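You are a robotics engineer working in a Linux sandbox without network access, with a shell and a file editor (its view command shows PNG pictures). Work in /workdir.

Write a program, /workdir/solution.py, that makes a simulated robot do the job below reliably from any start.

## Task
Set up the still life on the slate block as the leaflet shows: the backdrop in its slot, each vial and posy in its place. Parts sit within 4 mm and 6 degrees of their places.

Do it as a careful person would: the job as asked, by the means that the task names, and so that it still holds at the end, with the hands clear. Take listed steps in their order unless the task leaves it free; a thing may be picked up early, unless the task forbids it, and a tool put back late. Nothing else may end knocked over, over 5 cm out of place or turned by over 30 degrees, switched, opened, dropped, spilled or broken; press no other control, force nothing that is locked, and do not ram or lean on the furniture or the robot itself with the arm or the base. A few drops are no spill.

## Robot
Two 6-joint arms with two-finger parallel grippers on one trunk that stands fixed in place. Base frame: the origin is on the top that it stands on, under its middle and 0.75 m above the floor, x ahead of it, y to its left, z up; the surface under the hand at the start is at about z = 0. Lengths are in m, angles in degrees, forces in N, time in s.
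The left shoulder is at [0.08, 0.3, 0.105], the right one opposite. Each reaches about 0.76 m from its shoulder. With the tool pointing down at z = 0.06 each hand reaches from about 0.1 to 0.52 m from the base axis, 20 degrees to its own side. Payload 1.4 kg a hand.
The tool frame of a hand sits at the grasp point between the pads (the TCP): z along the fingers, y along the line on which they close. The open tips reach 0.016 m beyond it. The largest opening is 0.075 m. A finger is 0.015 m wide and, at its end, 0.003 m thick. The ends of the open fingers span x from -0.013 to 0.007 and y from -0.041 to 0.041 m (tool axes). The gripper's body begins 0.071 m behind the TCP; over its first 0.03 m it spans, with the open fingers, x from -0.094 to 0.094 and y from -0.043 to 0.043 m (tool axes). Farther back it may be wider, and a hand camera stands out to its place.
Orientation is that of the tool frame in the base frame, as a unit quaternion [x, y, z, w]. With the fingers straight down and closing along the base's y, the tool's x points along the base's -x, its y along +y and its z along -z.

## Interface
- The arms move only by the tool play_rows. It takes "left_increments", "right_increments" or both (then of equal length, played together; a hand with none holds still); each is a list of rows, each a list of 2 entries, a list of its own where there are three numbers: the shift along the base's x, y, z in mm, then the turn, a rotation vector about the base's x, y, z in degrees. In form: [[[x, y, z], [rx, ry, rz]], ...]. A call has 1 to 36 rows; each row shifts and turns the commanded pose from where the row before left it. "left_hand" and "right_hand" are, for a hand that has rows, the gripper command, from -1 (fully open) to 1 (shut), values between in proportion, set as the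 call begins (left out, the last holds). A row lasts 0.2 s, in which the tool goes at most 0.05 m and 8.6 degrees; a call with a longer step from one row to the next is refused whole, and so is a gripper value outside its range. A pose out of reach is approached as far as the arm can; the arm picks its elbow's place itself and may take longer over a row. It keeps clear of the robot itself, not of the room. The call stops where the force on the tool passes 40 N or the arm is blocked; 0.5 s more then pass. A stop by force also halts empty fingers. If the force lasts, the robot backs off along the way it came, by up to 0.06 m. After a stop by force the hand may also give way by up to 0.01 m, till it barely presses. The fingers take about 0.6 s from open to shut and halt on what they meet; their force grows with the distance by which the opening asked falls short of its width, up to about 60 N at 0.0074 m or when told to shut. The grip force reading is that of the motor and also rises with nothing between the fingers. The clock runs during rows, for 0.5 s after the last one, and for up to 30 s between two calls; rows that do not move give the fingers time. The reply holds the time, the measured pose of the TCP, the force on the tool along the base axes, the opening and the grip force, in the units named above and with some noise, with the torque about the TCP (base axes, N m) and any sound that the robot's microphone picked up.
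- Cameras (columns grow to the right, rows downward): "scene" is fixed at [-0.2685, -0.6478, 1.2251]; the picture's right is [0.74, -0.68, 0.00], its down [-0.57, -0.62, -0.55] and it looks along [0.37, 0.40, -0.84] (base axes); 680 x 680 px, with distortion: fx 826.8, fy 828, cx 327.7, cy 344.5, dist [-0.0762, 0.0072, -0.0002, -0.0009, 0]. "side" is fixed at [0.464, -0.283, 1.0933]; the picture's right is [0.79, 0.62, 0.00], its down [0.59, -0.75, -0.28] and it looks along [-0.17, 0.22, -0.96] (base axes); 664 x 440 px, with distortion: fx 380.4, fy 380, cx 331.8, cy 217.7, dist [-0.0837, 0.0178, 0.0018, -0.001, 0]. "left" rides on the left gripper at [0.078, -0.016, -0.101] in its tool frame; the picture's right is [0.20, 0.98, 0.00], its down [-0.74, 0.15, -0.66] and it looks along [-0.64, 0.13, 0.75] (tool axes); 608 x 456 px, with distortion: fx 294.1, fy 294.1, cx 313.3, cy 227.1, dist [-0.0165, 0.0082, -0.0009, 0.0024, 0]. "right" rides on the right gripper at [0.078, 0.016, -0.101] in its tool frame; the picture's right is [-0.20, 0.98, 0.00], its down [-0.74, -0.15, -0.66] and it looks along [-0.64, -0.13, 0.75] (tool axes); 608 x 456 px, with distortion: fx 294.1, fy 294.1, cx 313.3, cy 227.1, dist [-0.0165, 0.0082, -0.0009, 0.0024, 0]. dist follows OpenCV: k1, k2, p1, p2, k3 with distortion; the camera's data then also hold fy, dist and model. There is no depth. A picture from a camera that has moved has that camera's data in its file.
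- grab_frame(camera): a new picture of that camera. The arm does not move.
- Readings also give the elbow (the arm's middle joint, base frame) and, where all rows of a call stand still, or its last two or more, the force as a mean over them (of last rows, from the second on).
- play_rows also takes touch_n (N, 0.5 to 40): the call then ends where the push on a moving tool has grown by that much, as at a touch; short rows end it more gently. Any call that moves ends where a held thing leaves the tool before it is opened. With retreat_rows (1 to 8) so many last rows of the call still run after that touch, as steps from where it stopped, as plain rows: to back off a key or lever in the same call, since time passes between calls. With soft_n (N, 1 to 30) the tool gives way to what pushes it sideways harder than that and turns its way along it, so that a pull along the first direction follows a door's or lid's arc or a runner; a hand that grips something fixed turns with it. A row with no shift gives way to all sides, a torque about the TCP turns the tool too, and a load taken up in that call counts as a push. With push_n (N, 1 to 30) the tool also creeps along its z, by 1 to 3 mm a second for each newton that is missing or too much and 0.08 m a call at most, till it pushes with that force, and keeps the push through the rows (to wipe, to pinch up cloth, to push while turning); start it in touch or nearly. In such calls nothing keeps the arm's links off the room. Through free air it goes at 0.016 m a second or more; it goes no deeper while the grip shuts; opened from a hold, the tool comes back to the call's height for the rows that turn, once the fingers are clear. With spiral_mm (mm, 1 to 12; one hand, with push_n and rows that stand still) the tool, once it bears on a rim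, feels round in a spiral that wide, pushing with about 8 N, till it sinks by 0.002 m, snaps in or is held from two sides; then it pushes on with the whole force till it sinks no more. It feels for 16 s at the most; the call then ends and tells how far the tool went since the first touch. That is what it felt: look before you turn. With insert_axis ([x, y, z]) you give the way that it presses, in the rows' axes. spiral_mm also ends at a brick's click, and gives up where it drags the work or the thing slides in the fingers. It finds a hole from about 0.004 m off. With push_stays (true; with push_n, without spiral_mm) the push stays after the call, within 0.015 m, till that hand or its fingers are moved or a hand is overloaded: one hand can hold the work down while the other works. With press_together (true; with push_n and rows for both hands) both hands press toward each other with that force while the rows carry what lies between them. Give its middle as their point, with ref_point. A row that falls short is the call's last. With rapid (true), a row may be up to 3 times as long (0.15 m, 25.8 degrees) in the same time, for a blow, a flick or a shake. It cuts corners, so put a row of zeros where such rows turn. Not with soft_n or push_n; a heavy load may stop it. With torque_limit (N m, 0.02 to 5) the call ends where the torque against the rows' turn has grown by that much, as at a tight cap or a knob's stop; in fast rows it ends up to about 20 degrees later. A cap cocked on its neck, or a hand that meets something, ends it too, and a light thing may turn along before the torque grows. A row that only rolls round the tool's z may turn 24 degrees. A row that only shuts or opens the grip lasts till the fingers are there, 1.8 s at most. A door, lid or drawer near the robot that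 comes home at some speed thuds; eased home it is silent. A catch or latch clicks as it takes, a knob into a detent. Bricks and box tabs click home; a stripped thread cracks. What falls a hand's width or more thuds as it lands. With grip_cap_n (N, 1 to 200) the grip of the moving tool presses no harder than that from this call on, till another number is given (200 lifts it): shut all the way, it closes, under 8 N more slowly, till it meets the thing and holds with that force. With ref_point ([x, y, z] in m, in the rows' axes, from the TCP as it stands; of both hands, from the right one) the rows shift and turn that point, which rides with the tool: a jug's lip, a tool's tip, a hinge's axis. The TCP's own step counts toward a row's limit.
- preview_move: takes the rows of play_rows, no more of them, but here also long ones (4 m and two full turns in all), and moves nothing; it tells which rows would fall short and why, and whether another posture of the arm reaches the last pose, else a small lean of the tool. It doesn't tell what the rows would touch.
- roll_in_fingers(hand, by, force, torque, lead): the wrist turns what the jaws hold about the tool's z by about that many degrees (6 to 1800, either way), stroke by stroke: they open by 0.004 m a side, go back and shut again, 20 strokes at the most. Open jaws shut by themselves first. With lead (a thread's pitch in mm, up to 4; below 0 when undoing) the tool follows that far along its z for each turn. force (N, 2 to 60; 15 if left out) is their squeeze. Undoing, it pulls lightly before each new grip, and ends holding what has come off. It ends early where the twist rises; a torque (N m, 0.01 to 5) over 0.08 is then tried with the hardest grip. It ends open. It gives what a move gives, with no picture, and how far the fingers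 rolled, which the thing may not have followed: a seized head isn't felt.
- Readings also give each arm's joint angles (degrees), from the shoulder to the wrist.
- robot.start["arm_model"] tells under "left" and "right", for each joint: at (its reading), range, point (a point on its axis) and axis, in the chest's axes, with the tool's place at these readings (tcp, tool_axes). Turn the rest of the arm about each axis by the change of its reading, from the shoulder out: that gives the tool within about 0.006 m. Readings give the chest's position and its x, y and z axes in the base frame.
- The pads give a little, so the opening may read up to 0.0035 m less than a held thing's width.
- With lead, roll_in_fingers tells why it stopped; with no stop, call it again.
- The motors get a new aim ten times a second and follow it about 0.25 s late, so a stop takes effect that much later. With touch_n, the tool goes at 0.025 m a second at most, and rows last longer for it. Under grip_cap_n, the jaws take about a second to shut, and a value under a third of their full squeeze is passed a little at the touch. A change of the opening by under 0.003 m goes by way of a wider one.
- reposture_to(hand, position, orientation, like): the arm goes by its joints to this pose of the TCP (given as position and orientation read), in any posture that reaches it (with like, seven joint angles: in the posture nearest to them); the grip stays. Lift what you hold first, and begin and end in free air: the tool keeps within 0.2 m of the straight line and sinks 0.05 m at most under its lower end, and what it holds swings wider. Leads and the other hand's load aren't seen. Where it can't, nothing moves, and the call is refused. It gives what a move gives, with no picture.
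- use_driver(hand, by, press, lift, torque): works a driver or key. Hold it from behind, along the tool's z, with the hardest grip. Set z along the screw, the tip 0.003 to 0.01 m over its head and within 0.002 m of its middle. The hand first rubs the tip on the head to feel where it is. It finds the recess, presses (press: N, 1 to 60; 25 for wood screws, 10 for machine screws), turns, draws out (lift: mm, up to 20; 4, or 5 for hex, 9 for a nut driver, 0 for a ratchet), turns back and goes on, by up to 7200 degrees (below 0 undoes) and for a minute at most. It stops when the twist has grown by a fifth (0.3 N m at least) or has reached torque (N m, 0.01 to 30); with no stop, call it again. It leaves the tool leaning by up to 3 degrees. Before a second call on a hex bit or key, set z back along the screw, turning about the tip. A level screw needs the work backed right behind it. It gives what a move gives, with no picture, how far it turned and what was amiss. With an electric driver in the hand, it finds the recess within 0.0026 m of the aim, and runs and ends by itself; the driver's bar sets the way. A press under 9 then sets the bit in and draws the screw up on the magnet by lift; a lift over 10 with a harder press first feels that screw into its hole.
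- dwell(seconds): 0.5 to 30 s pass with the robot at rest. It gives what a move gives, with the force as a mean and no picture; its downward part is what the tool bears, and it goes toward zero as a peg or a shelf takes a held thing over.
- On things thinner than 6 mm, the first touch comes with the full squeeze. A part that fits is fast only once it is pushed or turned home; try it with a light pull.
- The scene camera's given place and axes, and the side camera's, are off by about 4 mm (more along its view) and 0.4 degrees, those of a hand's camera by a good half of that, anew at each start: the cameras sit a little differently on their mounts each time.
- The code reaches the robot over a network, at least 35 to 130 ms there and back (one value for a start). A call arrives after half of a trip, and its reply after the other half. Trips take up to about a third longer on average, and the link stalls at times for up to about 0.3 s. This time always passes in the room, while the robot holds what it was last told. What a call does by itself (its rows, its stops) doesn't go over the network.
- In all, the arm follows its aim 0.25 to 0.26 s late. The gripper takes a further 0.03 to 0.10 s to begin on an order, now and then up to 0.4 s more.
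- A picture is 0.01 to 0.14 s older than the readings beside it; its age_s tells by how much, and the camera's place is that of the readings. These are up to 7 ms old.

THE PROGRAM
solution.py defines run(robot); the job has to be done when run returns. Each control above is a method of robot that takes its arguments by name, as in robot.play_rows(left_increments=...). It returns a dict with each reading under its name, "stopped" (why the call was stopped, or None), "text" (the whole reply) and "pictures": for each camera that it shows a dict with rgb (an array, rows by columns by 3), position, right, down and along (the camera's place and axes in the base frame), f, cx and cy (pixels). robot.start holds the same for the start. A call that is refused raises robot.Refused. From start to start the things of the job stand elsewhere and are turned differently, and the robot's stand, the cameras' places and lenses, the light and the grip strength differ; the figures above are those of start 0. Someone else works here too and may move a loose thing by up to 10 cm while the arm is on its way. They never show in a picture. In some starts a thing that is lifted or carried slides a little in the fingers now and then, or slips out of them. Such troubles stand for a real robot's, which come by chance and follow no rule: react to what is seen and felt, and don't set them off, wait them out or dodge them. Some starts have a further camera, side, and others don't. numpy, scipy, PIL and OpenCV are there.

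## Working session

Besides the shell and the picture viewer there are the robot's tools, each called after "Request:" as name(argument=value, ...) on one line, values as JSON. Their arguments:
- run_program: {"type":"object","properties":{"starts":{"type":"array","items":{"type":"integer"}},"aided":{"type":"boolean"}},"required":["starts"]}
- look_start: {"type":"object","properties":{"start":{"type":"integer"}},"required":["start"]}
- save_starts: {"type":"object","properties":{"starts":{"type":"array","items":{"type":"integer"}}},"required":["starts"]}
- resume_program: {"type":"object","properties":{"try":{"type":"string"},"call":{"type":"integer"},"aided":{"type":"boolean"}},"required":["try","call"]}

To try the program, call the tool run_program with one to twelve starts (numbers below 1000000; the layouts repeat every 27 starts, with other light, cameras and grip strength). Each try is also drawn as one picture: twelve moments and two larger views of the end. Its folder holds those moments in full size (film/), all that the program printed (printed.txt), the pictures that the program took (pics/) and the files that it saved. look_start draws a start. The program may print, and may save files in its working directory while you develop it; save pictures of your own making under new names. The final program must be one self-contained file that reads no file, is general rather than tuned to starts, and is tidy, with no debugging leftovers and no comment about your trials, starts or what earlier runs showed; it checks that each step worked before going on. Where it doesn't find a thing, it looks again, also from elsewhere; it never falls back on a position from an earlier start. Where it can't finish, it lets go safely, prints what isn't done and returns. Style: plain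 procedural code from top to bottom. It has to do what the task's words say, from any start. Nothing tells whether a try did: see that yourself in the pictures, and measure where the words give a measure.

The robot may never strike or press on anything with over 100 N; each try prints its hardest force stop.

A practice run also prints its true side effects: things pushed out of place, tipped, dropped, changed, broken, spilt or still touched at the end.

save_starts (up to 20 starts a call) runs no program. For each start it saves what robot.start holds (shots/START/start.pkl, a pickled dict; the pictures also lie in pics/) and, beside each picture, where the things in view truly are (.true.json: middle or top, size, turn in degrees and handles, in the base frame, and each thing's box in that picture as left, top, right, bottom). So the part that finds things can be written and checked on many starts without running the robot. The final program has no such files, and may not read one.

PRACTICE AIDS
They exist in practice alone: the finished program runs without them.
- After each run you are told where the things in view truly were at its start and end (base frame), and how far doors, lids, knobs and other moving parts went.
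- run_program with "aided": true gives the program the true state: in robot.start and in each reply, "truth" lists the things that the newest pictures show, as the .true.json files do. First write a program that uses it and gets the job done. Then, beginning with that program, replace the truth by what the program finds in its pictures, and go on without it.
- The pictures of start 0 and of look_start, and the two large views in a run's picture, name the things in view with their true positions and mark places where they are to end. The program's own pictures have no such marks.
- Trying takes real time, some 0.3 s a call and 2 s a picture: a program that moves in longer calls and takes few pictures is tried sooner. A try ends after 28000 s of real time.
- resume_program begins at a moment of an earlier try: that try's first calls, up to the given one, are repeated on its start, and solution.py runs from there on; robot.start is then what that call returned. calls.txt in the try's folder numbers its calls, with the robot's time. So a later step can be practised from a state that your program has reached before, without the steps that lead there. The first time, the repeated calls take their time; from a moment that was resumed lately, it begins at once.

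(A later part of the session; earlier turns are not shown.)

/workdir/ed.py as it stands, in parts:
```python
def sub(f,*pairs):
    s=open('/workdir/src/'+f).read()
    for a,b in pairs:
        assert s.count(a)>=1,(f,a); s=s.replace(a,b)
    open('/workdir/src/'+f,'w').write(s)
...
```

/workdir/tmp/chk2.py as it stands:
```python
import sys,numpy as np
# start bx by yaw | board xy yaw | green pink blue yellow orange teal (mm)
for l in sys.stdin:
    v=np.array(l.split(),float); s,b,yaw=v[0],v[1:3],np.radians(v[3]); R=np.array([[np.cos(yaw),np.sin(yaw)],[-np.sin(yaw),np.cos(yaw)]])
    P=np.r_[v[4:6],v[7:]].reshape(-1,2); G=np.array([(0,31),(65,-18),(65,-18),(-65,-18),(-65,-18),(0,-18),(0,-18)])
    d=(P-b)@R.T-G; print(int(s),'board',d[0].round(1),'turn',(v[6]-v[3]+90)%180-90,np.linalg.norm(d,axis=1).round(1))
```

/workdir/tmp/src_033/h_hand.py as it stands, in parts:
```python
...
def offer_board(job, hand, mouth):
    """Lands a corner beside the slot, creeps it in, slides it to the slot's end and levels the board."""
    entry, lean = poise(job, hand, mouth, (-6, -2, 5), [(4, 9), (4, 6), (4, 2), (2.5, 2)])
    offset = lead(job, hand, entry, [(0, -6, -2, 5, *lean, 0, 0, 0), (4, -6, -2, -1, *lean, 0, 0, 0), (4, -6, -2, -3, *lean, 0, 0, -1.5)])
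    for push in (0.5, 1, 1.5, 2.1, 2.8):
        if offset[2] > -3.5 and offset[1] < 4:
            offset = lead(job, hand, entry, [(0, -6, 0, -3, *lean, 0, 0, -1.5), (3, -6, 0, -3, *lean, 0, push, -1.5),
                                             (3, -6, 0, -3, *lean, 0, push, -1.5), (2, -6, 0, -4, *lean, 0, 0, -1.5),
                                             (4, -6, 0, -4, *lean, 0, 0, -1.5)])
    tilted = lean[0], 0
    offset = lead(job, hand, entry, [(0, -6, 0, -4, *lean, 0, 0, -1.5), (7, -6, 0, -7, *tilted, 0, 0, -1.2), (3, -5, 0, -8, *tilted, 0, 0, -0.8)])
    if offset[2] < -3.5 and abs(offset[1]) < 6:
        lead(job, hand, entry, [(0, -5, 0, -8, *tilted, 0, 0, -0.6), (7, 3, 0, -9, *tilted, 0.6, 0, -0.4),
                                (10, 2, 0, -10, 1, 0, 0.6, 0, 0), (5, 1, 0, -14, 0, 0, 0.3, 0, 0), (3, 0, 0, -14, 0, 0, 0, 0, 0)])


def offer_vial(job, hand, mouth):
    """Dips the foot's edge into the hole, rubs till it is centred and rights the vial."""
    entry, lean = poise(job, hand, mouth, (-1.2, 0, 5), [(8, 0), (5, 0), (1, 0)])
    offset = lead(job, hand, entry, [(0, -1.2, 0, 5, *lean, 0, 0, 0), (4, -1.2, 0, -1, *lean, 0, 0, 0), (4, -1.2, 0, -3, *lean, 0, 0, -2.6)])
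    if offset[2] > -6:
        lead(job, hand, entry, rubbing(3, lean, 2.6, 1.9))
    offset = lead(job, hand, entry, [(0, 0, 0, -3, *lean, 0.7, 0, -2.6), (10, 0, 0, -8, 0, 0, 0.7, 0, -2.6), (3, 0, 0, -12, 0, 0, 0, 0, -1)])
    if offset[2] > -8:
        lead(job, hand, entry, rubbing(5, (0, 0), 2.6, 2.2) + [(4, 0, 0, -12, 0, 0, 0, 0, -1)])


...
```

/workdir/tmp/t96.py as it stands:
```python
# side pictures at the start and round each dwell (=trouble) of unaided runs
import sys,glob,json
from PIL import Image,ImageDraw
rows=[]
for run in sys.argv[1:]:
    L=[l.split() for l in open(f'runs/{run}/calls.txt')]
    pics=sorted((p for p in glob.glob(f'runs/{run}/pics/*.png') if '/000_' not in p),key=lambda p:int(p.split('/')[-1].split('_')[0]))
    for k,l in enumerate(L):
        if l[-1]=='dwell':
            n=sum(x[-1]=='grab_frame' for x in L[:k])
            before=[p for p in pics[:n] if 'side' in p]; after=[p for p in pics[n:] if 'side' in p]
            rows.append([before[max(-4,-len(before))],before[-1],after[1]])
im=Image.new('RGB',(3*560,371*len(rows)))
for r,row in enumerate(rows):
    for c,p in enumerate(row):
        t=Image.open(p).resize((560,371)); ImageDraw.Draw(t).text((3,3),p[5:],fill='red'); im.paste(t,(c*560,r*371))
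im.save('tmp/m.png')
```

```bash
cd /workdir; grep -h "TROUBLE" runs/0[123]*/dev.txt | sed 's/.*TROUBLE //' | sed 's/ \[.*//' | cut -c1-80 | sed 's/left\|right/H/; s/pink\|teal\|yellow/P/; s/green\|blue\|orange/V/' | sort | uniq -c | sort -rn | head -30; grep -n "TROUBLE\|PLAN\|END\|gripped" runs/019_start43/dev.txt | cut -c1-170 | head -12
```

```text
     42 no grip brings the V vial to its place
     30 the P posy doesn't go into its place
     19 no grip brings the P posy to its place
     17 not found: block
     16 the H hand has no hold of the V vial
     16 no longer seen where it was: P posy
     12 the P posy doesn't come free
     11 the H hand has no hold of the P posy
     11 the H hand doesn't get to the P posy
     10 no longer seen where it was: block
      9 the H hand has nearly lost its hold
      9 ):
      8 to be found again: P posy
      4 st):
      4 no longer seen where it was: V vial
      3 the board jams on its way in
      3 the P posy doesn't come to rest on its seat
      2 the V vial doesn't go into its place
      2 the P posy jams on its way in
      2 the P posy isn't seen in its place
      2 the P posy can't be put down there
      2 the H arm has no clear way
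      1 the V vial doesn't come to rest on its seat
      1 the H hand was stopped on leaving the P posy
      1 the H hand was stopped as it withdrew
      1 the H hand has no hold of the board
      1 the H arm was stopped: stopped in row 26 (right hand): the arm was blocked; 
      1 the H arm was stopped: stopped in row 2 (right hand): the force on the tool 
      1 the H arm was stopped: stopped in row 14 (right hand): the arm was blocked; 
      1 resumed
12:[63 170s cpu42] PLAN board 0.018 right (-30,140,90) None
13:[77 204s cpu45]   gripped board change [-0.1 -0.   0.   0.  -0.   0. ] width 0.0021 miss [-0.8 -0.7 -1.3 -0.2 -0.1 -0.1]
19:[95 229s cpu49]   gripped board change [-0.8 -0.4  1.3  0.1 -0.   0.1] width 0.002 miss [-0.3 -0.9 -0.2  0.   0.  -0.2]
24:[107 248s cpu52] PLAN board 0.014 left held None
29:[111 252s cpu54] PLAN board 0.014 left held None
34:[115 255s cpu55] PLAN board 0.014 left held None
43:[139 308s cpu58] TROUBLE the left hand has no hold of the board ['work_on', 'bring', 'set_in', 'lower', 'balance', 'settle', 'carry_along'] 
50:[160 336s cpu62]   gripped board change [-0.  0. -0. -0. -0. -0.] width 0.002 miss [-1.   0.  -0.3  0.1  0.  -0.1]
62:[192 382s cpu68] PLAN blue 0.017 left (-2,62,-45) None
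63:[205 406s cpu70]   gripped blue change [-0.  0.  0. -0.  0.  0.] width 0.0189 miss [-1.6  0.7  1.2 -0.   0.2 -0. ]
77:[227 444s cpu75] PLAN orange 0.019 left (-2,78,-45) None
78:[240 463s cpu77]   gripped orange change [-0. -0.  0. -0.  0.  0.] width 0.0183 miss [-1.1  0.4 -0.2 -0.1  0.2 -0.2]
```

```bash
cd /workdir && python - <<'E'
from ed import *
sub('h_hand.py',(''' (7, -6, 0, -7, *tilted, 0, 0, -1.2), (3,''',''' (7, -6, 0, -7, *tilted, 0, 0, -1.2),
                                     (3,'''),
(''' (4, -1.2, 0, -1, *lean, 0, 0, 0), (4, -1.2''',''' (4, -1.2, 0, -1, *lean, 0, 0, 0),
                                     (4, -1.2'''),
(''' (10, 0, 0, -8, 0, 0, 0.7, 0, -2.6), (3,''',''' (10, 0, 0, -8, 0, 0, 0.7, 0, -2.6),
                                     (3,'''))
E
python build.py && python - <<'E'
import ast
print(ast.dump(ast.parse(open('/workdir/solution.py').read()))==ast.dump(ast.parse(open('/workdir/tmp/solution_033.py').read())))
E
awk 'length>140' solution.py | wc -l; cp -r src tmp/src_034; cp solution.py tmp/solution_034.py
```

```text
True
0
```

Request:
run_program(starts=[1081,1084,1085,1086,1088,1089,1094,1095,1097,1100,1104,1106])

```text
start 1081: the program ran to its end; ended at 1156 s after 582 calls; force stops 0; side effects: none; picture: runs/034_start1081/film.png
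truly, at the start (base frame, m): slate block middle [0.304, -0.091, 0.015], turned 145.0 degrees; backdrop board middle [0.245, 0.095, 0.116], turned -44.0 degrees; short glass vial middle [0.139, 0.039, 0.028], turned -156.0 degrees; pink dried posy middle [0.475, -0.343, 0.02], turned -36.0 degrees; medium glass vial middle [0.138, -0.102, 0.036], turned 17.0 degrees; yellow dried posy middle [0.434, -0.399, 0.02], turned -36.0 degrees; tall glass vial middle [0.178, 0.076, 0.044], turned -46.0 degrees; teal dried posy middle [0.517, -0.287, 0.02], turned -36.0 degrees; stem rest middle [0.415, -0.299, 0.007], turned -36.0 degrees; slotted block middle [0.247, 0.096, 0.013], turned -44.0 degrees; still life leaflet middle [0.502, 0.066, 0.133], turned -46.0 degrees
truly, at the end (base frame, m): slate block middle [0.304, -0.091, 0.015], turned 145.0 degrees; backdrop board middle [0.286, -0.116, 0.118], turned -36.0 degrees; short glass vial middle [0.262, -0.039, 0.036], turned -57.0 degrees; pink dried posy middle [0.262, -0.041, 0.118], turned -53.0 degrees; medium glass vial middle [0.368, -0.114, 0.044], turned -68.0 degrees; yellow dried posy middle [0.369, -0.114, 0.118], turned -112.0 degrees; tall glass vial middle [0.315, -0.076, 0.052], turned -50.0 degrees; teal dried posy middle [0.314, -0.076, 0.118], turned -119.0 degrees; stem rest middle [0.415, -0.299, 0.007], turned -36.0 degrees; slotted block middle [0.248, 0.094, 0.013], turned -44.0 degrees; still life leaflet middle [0.502, 0.066, 0.133], turned -46.0 degrees
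The still life is set up.

start 1084: the program ran to its end; ended at 1099 s after 555 calls; force stops 0; side effects: none; picture: runs/034_start1084/film.png
truly, at the start (base frame, m): slate block middle [0.32, -0.086, 0.015], turned 56.0 degrees; backdrop board middle [0.284, 0.138, 0.116], turned -26.0 degrees; short glass vial middle [0.229, 0.071, 0.028], turned 25.0 degrees; pink dried posy middle [0.472, -0.301, 0.02], turned -32.0 degrees; medium glass vial middle [0.151, -0.059, 0.036], turned -121.0 degrees; yellow dried posy middle [0.435, -0.361, 0.02], turned -32.0 degrees; tall glass vial middle [0.178, 0.06, 0.044], turned -7.0 degrees; teal dried posy middle [0.509, -0.241, 0.02], turned -32.0 degrees; stem rest middle [0.408, -0.262, 0.007], turned -32.0 degrees; slotted block middle [0.285, 0.14, 0.013], turned -26.0 degrees; still life leaflet middle [0.638, -0.068, 0.133], turned -44.0 degrees
truly, at the end (base frame, m): slate block middle [0.32, -0.086, 0.015], turned 56.0 degrees; backdrop board middle [0.293, -0.069, 0.118], turned -124.0 degrees; short glass vial middle [0.371, -0.041, 0.036], turned 158.0 degrees; pink dried posy middle [0.371, -0.04, 0.118], turned 111.0 degrees; medium glass vial middle [0.299, -0.15, 0.044], turned -56.0 degrees; yellow dried posy middle [0.3, -0.151, 0.118], turned 61.0 degrees; tall glass vial middle [0.335, -0.096, 0.052], turned 19.0 degrees; teal dried posy middle [0.337, -0.095, 0.118], turned 104.0 degrees; stem rest middle [0.408, -0.262, 0.007], turned -32.0 degrees; slotted block middle [0.285, 0.14, 0.013], turned -26.0 degrees
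The still life is set up.

start 1085: the program ran to its end; ended at 879 s after 456 calls; force stops 0; side effects: none; picture: runs/034_start1085/film.png
truly, at the start (base frame, m): slate block middle [0.306, -0.131, 0.015], turned -18.0 degrees; backdrop board middle [0.186, 0.076, 0.116], turned -37.0 degrees; short glass vial middle [0.332, 0.146, 0.028], turned -71.0 degrees; pink dried posy middle [0.411, -0.429, 0.02], turned -44.0 degrees; medium glass vial middle [0.479, -0.195, 0.036], turned -5.0 degrees; yellow dried posy middle [0.362, -0.479, 0.02], turned -44.0 degrees; tall glass vial middle [0.132, -0.011, 0.044], turned -33.0 degrees; teal dried posy middle [0.46, -0.379, 0.02], turned -44.0 degrees; stem rest middle [0.357, -0.377, 0.007], turned -44.0 degrees; slotted block middle [0.187, 0.078, 0.013], turned -37.0 degrees; still life leaflet middle [0.541, 0.001, 0.133], turned -45.0 degrees
truly, at the end (base frame, m): slate block middle [0.306, -0.131, 0.015], turned -18.0 degrees; backdrop board middle [0.315, -0.101, 0.118], turned -18.0 degrees; short glass vial middle [0.362, -0.169, 0.036], turned 11.0 degrees; pink dried posy middle [0.362, -0.169, 0.118], turned 67.0 degrees; medium glass vial middle [0.239, -0.128, 0.044], turned -6.0 degrees; yellow dried posy middle [0.238, -0.128, 0.118], turned 72.0 degrees; tall glass vial middle [0.3, -0.148, 0.052], turned -37.0 degrees; teal dried posy middle [0.299, -0.149, 0.118], turned 77.0 degrees; stem rest middle [0.357, -0.376, 0.007], turned -45.0 degrees; slotted block middle [0.187, 0.078, 0.013], turned -37.0 degrees; still life leaflet middle [0.541, 0.001, 0.133], turned -45.0 degrees
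The still life is set up.

start 1086: the program ran to its end; ended at 1381 s after 670 calls; force stops 0; side effects: none; picture: runs/034_start1086/film.png
truly, at the start (base frame, m): slate block middle [0.335, -0.269, 0.015], turned 39.0 degrees; backdrop board middle [0.294, 0.091, 0.116], turned -48.0 degrees; short glass vial middle [0.303, -0.097, 0.028], turned -143.0 degrees; pink dried posy middle [0.62, -0.359, 0.02], turned -28.0 degrees; medium glass vial middle [0.19, -0.048, 0.036], turned -70.0 degrees; yellow dried posy middle [0.587, -0.42, 0.02], turned -28.0 degrees; tall glass vial middle [0.238, 0.05, 0.044], turned -34.0 degrees; teal dried posy middle [0.654, -0.297, 0.02], turned -28.0 degrees; stem rest middle [0.555, -0.323, 0.007], turned -28.0 degrees; slotted block middle [0.296, 0.092, 0.013], turned -48.0 degrees; still life leaflet middle [0.512, 0.082, 0.133], turned -45.0 degrees
truly, at the end (base frame, m): slate block middle [0.335, -0.269, 0.015], turned 39.0 degrees; backdrop board middle [0.315, -0.245, 0.118], turned 39.0 degrees; short glass vial middle [0.397, -0.242, 0.036], turned -35.0 degrees; pink dried posy middle [0.398, -0.243, 0.118], turned 81.0 degrees; medium glass vial middle [0.296, -0.323, 0.044], turned -96.0 degrees; yellow dried posy middle [0.297, -0.324, 0.118], turned 51.0 degrees; tall glass vial middle [0.347, -0.283, 0.052], turned -25.0 degrees; teal dried posy middle [0.348, -0.282, 0.118], turned 18.0 degrees; slotted block middle [0.296, 0.092, 0.013], turned -48.0 degrees; still life leaflet middle [0.512, 0.082, 0.133], turned -45.0 degrees; stem rest middle [0.554, -0.323, 0.007], turned -28.0 degrees
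The still life is set up.

start 1088: the program ran to its end; ended at 829 s after 405 calls; force stops 0; side effects: none; picture: runs/034_start1088/film.png
truly, at the start (base frame, m): slate block middle [0.316, -0.24, 0.015], turned 173.0 degrees; backdrop board middle [0.45, 0.032, 0.116], turned -118.0 degrees; short glass vial middle [0.332, -0.123, 0.028], turned -56.0 degrees; pink dried posy middle [0.336, -0.427, 0.02], turned -92.0 degrees; medium glass vial middle [0.325, 0.139, 0.036], turned -123.0 degrees; yellow dried posy middle [0.266, -0.425, 0.02], turned -92.0 degrees; tall glass vial middle [0.294, 0.206, 0.044], turned -101.0 degrees; teal dried posy middle [0.405, -0.429, 0.02], turned -92.0 degrees; stem rest middle [0.338, -0.352, 0.007], turned -92.0 degrees; slotted block middle [0.451, 0.031, 0.013], turned -118.0 degrees; clear pane middle [0.276, 0.663, 0.095], turned -90.0 degrees; slotted block middle [0.277, 0.663, 0.013], turned -90.0 degrees
truly, at the end (base frame, m): slate block middle [0.316, -0.24, 0.015], turned 173.0 degrees; backdrop board middle [0.311, -0.271, 0.118], turned 173.0 degrees; short glass vial middle [0.254, -0.215, 0.036], turned -73.0 degrees; pink dried posy middle [0.253, -0.216, 0.118], turned -43.0 degrees; medium glass vial middle [0.383, -0.23, 0.044], turned 129.0 degrees; yellow dried posy middle [0.383, -0.23, 0.118], turned -29.0 degrees; tall glass vial middle [0.318, -0.222, 0.052], turned -110.0 degrees; teal dried posy middle [0.318, -0.222, 0.118], turned -43.0 degrees; stem rest middle [0.338, -0.352, 0.007], turned -92.0 degrees; clear pane middle [0.276, 0.663, 0.095], turned -90.0 degrees; still life leaflet middle [0.629, -0.171, 0.133], turned -90.0 degrees
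The still life is set up.

start 1089: the program ran to its end; ended at 1108 s after 554 calls; force stops 0; side effects: none; picture: runs/034_start1089/film.png
truly, at the start (base frame, m): slate block middle [0.303, -0.256, 0.015], turned -158.0 degrees; backdrop board middle [0.495, 0.135, 0.116], turned -74.0 degrees; short glass vial middle [0.181, -0.099, 0.028], turned -170.0 degrees; pink dried posy middle [0.262, -0.488, 0.02], turned -85.0 degrees; medium glass vial middle [0.197, 0.107, 0.036], turned -74.0 degrees; yellow dried posy middle [0.192, -0.493, 0.02], turned -85.0 degrees; tall glass vial middle [0.386, 0.162, 0.044], turned -80.0 degrees; teal dried posy middle [0.332, -0.482, 0.02], turned -85.0 degrees; slotted block middle [0.497, 0.136, 0.013], turned -74.0 degrees; stem rest middle [0.256, -0.413, 0.007], turned -85.0 degrees; still life leaflet middle [0.607, -0.219, 0.133], turned -83.0 degrees; clear pane middle [0.276, 0.663, 0.095], turned -90.0 degrees; slotted block middle [0.277, 0.663, 0.013], turned -90.0 degrees
truly, at the end (base frame, m): slate block middle [0.303, -0.256, 0.015], turned -158.0 degrees; backdrop board middle [0.313, -0.285, 0.118], turned -158.0 degrees; short glass vial middle [0.235, -0.263, 0.036], turned -28.0 degrees; pink dried posy middle [0.234, -0.264, 0.118], turned -61.0 degrees; medium glass vial middle [0.357, -0.216, 0.044], turned 91.0 degrees; yellow dried posy middle [0.357, -0.216, 0.118], turned -9.0 degrees; tall glass vial middle [0.296, -0.239, 0.052], turned -131.0 degrees; teal dried posy middle [0.297, -0.239, 0.118], turned -26.0 degrees; stem rest middle [0.256, -0.413, 0.007], turned -85.0 degrees; slotted block middle [0.496, 0.135, 0.013], turned -74.0 degrees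; still life leaflet middle [0.607, -0.219, 0.133], turned -83.0 degrees; clear pane middle [0.276, 0.663, 0.095], turned -90.0 degrees
The still life is set up.

start 1094: the program ran to its end; ended at 966 s after 492 calls; force stops 0; side effects: none; picture: runs/034_start1094/film.png
truly, at the start (base frame, m): slate block middle [0.25, -0.21, 0.015], turned -161.0 degrees; backdrop board middle [0.587, 0.092, 0.116], turned -117.0 degrees; short glass vial middle [0.303, -0.105, 0.028], turned -4.0 degrees; pink dried posy middle [0.307, -0.497, 0.02], turned -113.0 degrees; medium glass vial middle [0.391, -0.05, 0.036], turned 153.0 degrees; yellow dried posy middle [0.243, -0.47, 0.02], turned -113.0 degrees; tall glass vial middle [0.285, 0.19, 0.044], turned -51.0 degrees; teal dried posy middle [0.371, -0.525, 0.02], turned -113.0 degrees; still life leaflet middle [0.584, -0.273, 0.133], turned -91.0 degrees; stem rest middle [0.336, -0.428, 0.007], turned -113.0 degrees; slotted block middle [0.589, 0.091, 0.013], turned -117.0 degrees; clear pane middle [0.276, 0.663, 0.095], turned -90.0 degrees; slotted block middle [0.277, 0.663, 0.013], turned -90.0 degrees
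truly, at the end (base frame, m): slate block middle [0.25, -0.21, 0.015], turned -161.0 degrees; backdrop board middle [0.259, -0.24, 0.118], turned -161.0 degrees; short glass vial middle [0.182, -0.214, 0.036], turned -10.0 degrees; pink dried posy middle [0.184, -0.213, 0.118], turned -65.0 degrees; medium glass vial middle [0.306, -0.172, 0.044], turned 129.0 degrees; yellow dried posy middle [0.308, -0.171, 0.118], turned -5.0 degrees; tall glass vial middle [0.244, -0.193, 0.052], turned -62.0 degrees; teal dried posy middle [0.243, -0.193, 0.118], turned -5.0 degrees; stem rest middle [0.336, -0.428, 0.007], turned -113.0 degrees; still life leaflet middle [0.584, -0.273, 0.133], turned -91.0 degrees; clear pane middle [0.276, 0.663, 0.095], turned -90.0 degrees
The still life is set up.

start 1095: the program ran to its end; ended at 1123 s after 553 calls; force stops 0; side effects: none; picture: runs/034_start1095/film.png
truly, at the start (base frame, m): slate block middle [0.256, 0.213, 0.015], turned -154.0 degrees; backdrop board middle [0.437, 0.369, 0.117], turned -105.0 degrees; short glass vial middle [0.262, 0.464, 0.028], turned -102.0 degrees; pink dried posy middle [0.333, -0.284, 0.02], turned -93.0 degrees; medium glass vial middle [0.278, -0.017, 0.036], turned -22.0 degrees; yellow dried posy middle [0.263, -0.28, 0.02], turned -93.0 degrees; tall glass vial middle [0.257, 0.328, 0.044], turned -67.0 degrees; teal dried posy middle [0.403, -0.288, 0.02], turned -93.0 degrees; stem rest middle [0.337, -0.21, 0.007], turned -93.0 degrees; slotted block middle [0.444, 0.369, 0.014], turned -105.0 degrees; still life leaflet middle [0.628, 0.044, 0.133], turned -89.0 degrees
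truly, at the end (base frame, m): slate block middle [0.256, 0.213, 0.015], turned -154.0 degrees; backdrop board middle [0.269, 0.185, 0.118], turned -155.0 degrees; short glass vial middle [0.19, 0.201, 0.036], turned -129.0 degrees; pink dried posy middle [0.19, 0.202, 0.118], turned 26.0 degrees; medium glass vial middle [0.307, 0.257, 0.044], turned -51.0 degrees; yellow dried posy middle [0.308, 0.257, 0.118], turned -41.0 degrees; tall glass vial middle [0.249, 0.229, 0.052], turned -70.0 degrees; teal dried posy middle [0.249, 0.229, 0.118], turned -61.0 degrees; stem rest middle [0.337, -0.209, 0.007], turned -93.0 degrees; slotted block middle [0.445, 0.368, 0.013], turned -106.0 degrees
The still life is set up.

start 1097: the program ran to its end; ended at 1358 s after 641 calls; force stops 0; side effects: none; picture: runs/034_start1097/film.png
truly, at the start (base frame, m): slate block middle [0.326, -0.21, 0.015], turned -142.0 degrees; backdrop board middle [0.215, 0.024, 0.116], turned -6.0 degrees; short glass vial middle [0.273, 0.184, 0.028], turned 150.0 degrees; pink dried posy middle [0.496, -0.292, 0.02], turned -45.0 degrees; medium glass vial middle [0.103, -0.004, 0.036], turned -92.0 degrees; yellow dried posy middle [0.446, -0.342, 0.02], turned -45.0 degrees; tall glass vial middle [0.163, 0.143, 0.044], turned -62.0 degrees; teal dried posy middle [0.546, -0.243, 0.02], turned -45.0 degrees; stem rest middle [0.443, -0.239, 0.007], turned -45.0 degrees; slotted block middle [0.215, 0.025, 0.013], turned -6.0 degrees; still life leaflet middle [0.617, -0.02, 0.133], turned -47.0 degrees
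truly, at the end (base frame, m): slate block middle [0.325, -0.21, 0.015], turned -142.0 degrees; backdrop board middle [0.344, -0.235, 0.118], turned -142.0 degrees; short glass vial middle [0.263, -0.236, 0.036], turned -45.0 degrees; pink dried posy middle [0.263, -0.237, 0.118], turned -22.0 degrees; medium glass vial middle [0.365, -0.156, 0.044], turned 18.0 degrees; yellow dried posy middle [0.365, -0.155, 0.118], turned -16.0 degrees; tall glass vial middle [0.314, -0.196, 0.052], turned 93.0 degrees; teal dried posy middle [0.314, -0.196, 0.118], turned -40.0 degrees; stem rest middle [0.443, -0.239, 0.007], turned -45.0 degrees; slotted block middle [0.215, 0.025, 0.013], turned -6.0 degrees
the orange vial doesn't go into its place
no longer seen where it was: teal posy
The still life is set up.

start 1100: the program ran to its end; ended at 1159 s after 585 calls; force stops 0; side effects: none; picture: runs/034_start1100/film.png
truly, at the start (base frame, m): slate block middle [0.342, -0.146, 0.015], turned 9.0 degrees; backdrop board middle [0.245, 0.117, 0.116], turned -36.0 degrees; short glass vial middle [0.173, -0.212, 0.028], turned 72.0 degrees; pink dried posy middle [0.533, -0.437, 0.02], turned -48.0 degrees; medium glass vial middle [0.192, 0.044, 0.036], turned 33.0 degrees; yellow dried posy middle [0.481, -0.484, 0.02], turned -48.0 degrees; tall glass vial middle [0.12, 0.003, 0.044], turned -50.0 degrees; teal dried posy middle [0.584, -0.39, 0.02], turned -48.0 degrees; slotted block middle [0.246, 0.119, 0.013], turned -36.0 degrees; stem rest middle [0.482, -0.382, 0.007], turned -48.0 degrees; still life leaflet middle [0.568, 0.025, 0.133], turned -43.0 degrees
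truly, at the end (base frame, m): slate block middle [0.342, -0.146, 0.015], turned 9.0 degrees; backdrop board middle [0.336, -0.116, 0.118], turned 9.0 degrees; short glass vial middle [0.409, -0.154, 0.036], turned 57.0 degrees; pink dried posy middle [0.411, -0.154, 0.118], turned 92.0 degrees; medium glass vial middle [0.28, -0.174, 0.044], turned -3.0 degrees; yellow dried posy middle [0.279, -0.175, 0.118], turned 54.0 degrees; tall glass vial middle [0.344, -0.164, 0.052], turned -109.0 degrees; teal dried posy middle [0.345, -0.164, 0.118], turned 92.0 degrees; slotted block middle [0.246, 0.119, 0.013], turned -36.0 degrees; stem rest middle [0.482, -0.382, 0.007], turned -48.0 degrees
The still life is set up.

start 1104: the program ran to its end; ended at 1505 s after 717 calls; force stops 0; side effects: none; picture: runs/034_start1104/film.png
truly, at the start (base frame, m): slate block middle [0.277, -0.24, 0.015], turned 63.0 degrees; backdrop board middle [0.252, 0.038, 0.116], turned -48.0 degrees; short glass vial middle [0.239, -0.083, 0.028], turned 167.0 degrees; pink dried posy middle [0.476, -0.388, 0.02], turned -56.0 degrees; medium glass vial middle [0.391, 0.009, 0.036], turned -65.0 degrees; yellow dried posy middle [0.418, -0.427, 0.02], turned -56.0 degrees; tall glass vial middle [0.113, 0.128, 0.044], turned -56.0 degrees; teal dried posy middle [0.535, -0.349, 0.02], turned -56.0 degrees; slotted block middle [0.253, 0.039, 0.013], turned -48.0 degrees; stem rest middle [0.435, -0.326, 0.007], turned -56.0 degrees; still life leaflet middle [0.528, 0.061, 0.133], turned -46.0 degrees
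truly, at the end (base frame, m): slate block middle [0.277, -0.24, 0.015], turned 63.0 degrees; backdrop board middle [0.249, -0.226, 0.118], turned -117.0 degrees; short glass vial middle [0.323, -0.19, 0.036], turned 51.0 degrees; pink dried posy middle [0.323, -0.19, 0.118], turned -123.0 degrees; medium glass vial middle [0.264, -0.306, 0.044], turned 47.0 degrees; yellow dried posy middle [0.263, -0.305, 0.118], turned 59.0 degrees; tall glass vial middle [0.294, -0.248, 0.052], turned -83.0 degrees; teal dried posy middle [0.292, -0.248, 0.118], turned 69.0 degrees; stem rest middle [0.435, -0.326, 0.007], turned -56.0 degrees; slotted block middle [0.253, 0.039, 0.013], turned -48.0 degrees; still life leaflet middle [0.528, 0.061, 0.133], turned -46.0 degrees
no longer seen where it was: green vial
no longer seen where it was: green vial
The still life is set up.

start 1106: the program ran to its end; ended at 1343 s after 695 calls; force stops 0; side effects: none; picture: runs/034_start1106/film.png
truly, at the start (base frame, m): slate block middle [0.299, 0.196, 0.015], turned 158.0 degrees; backdrop board middle [0.462, 0.427, 0.116], turned -63.0 degrees; short glass vial middle [0.306, 0.364, 0.028], turned 10.0 degrees; pink dried posy middle [0.431, -0.193, 0.02], turned -122.0 degrees; medium glass vial middle [0.448, 0.298, 0.036], turned -115.0 degrees; yellow dried posy middle [0.371, -0.156, 0.02], turned -122.0 degrees; tall glass vial middle [0.381, 0.432, 0.044], turned -93.0 degrees; teal dried posy middle [0.49, -0.23, 0.02], turned -122.0 degrees; stem rest middle [0.47, -0.129, 0.007], turned -122.0 degrees; slotted block middle [0.464, 0.428, 0.013], turned -63.0 degrees; clear pane middle [0.276, 0.963, 0.095], turned -90.0 degrees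; slotted block middle [0.277, 0.963, 0.013], turned -90.0 degrees
truly, at the end (base frame, m): slate block middle [0.299, 0.196, 0.015], turned 158.0 degrees; backdrop board middle [0.287, 0.168, 0.118], turned -21.0 degrees; short glass vial middle [0.245, 0.237, 0.036], turned -29.0 degrees; pink dried posy middle [0.245, 0.238, 0.118], turned -56.0 degrees; medium glass vial middle [0.366, 0.189, 0.044], turned 92.0 degrees; yellow dried posy middle [0.367, 0.189, 0.118], turned -171.0 degrees; tall glass vial middle [0.306, 0.213, 0.052], turned -162.0 degrees; teal dried posy middle [0.305, 0.212, 0.118], turned -64.0 degrees; slotted block middle [0.467, 0.423, 0.013], turned -51.0 degrees; stem rest middle [0.47, -0.129, 0.007], turned -122.0 degrees; still life leaflet middle [0.629, 0.207, 0.133], turned -91.0 degrees
the left hand has no hold of the yellow posy
no longer seen where it was: pink posy
the teal posy isn't seen where it should be
The still life is set up.
```

```bash
cd /workdir && python tmp/chk2.py <<'E'
1081 304 -91 145 286 -116 -36 262 -39 262 -41 368 -114 369 -114 315 -76 314 -76
1084 320 -86 56 293 -69 -124 371 -41 371 -40 299 -150 300 -151 335 -96 337 -95
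1085 306 -131 -18 315 -101 -18 362 -169 362 -169 239 -128 238 -128 300 -148 299 -149
1086 335 -269 39 315 -245 39 397 -242 398 -243 296 -323 297 -324 347 -283 348 -282
1088 316 -240 173 311 -271 173 254 -215 253 -216 383 -230 383 -230 318 -222 318 -222
1089 303 -256 -158 313 -285 -158 235 -263 234 -264 357 -216 357 -216 296 -239 297 -239
1094 250 -210 -161 259 -240 -161 182 -214 184 -213 306 -172 308 -171 244 -193 243 -193
1095 256 213 -154 269 185 -155 190 201 190 202 307 257 308 257 249 229 249 229
1097 325 -210 -142 344 -235 -142 263 -236 263 -237 365 -156 365 -155 314 -196 314 -196
1100 342 -146 9 336 -116 9 409 -154 411 -154 280 -174 279 -175 344 -164 345 -164
1104 277 -240 63 249 -226 -117 323 -190 323 -190 264 -306 263 -305 294 -248 292 -248
1106 299 196 158 287 168 -21 245 237 245 238 366 189 367 189 306 213 305 212
E
sed -i 's/560,371/450,298/g; s/560/450/g; s/371/298/g' tmp/t96.py; python tmp/t96.py 034_start1104 034_start1106
```

```text
1081 board [ 0.4 -0.2] turn -1.0 [0.5 0.9 2.2 0.6 1.5 0.7 0.4]
1084 board [-1.   0.9] turn 0.0 [1.3 1.2 2.2 0.4 1.8 0.1 2.3]
1085 board [-0.7  0.3] turn 0.0 [0.8 0.8 0.8 0.4 0.6 0.5 1.7]
1086 board [-0.4  0.2] turn 0.0 [0.5 0.2 1.5 0.9 1.2 0.7 1.9]
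1088 board [1.2 0.4] turn 0.0 [1.2 0.9 1.9 0.3 0.3 0.2 0.2]
1089 board [ 1.6 -0.4] turn 0.0 [1.6 1.2 2.  1.1 1.1 0.4 0.8]
1094 board [1.3 0.3] turn 0.0 [1.3 0.7 1.7 0.4 2.5 0.1 1.1]
1095 board [ 0.6 -0.1] turn -1.0 [0.6 0.4 1.4 0.8 1.6 0.9 0.9]
1097 board [0.4 0.4] turn 0.0 [0.6 0.3 1.2 0.2 0.8 0.2 0.2]
1100 board [-1.2 -0.4] turn 0.0 [1.3 0.4 2.  0.6 1.9 0.8 0.3]
1104 board [-0.2  0.3] turn 0.0 [0.4 0.5 0.5 0.5 1.2 1.  1.1]
1106 board [ 0.6 -0.5] turn 1.0 [0.8 0.5 1.1 0.7 1.2 0.4 1. ]
```

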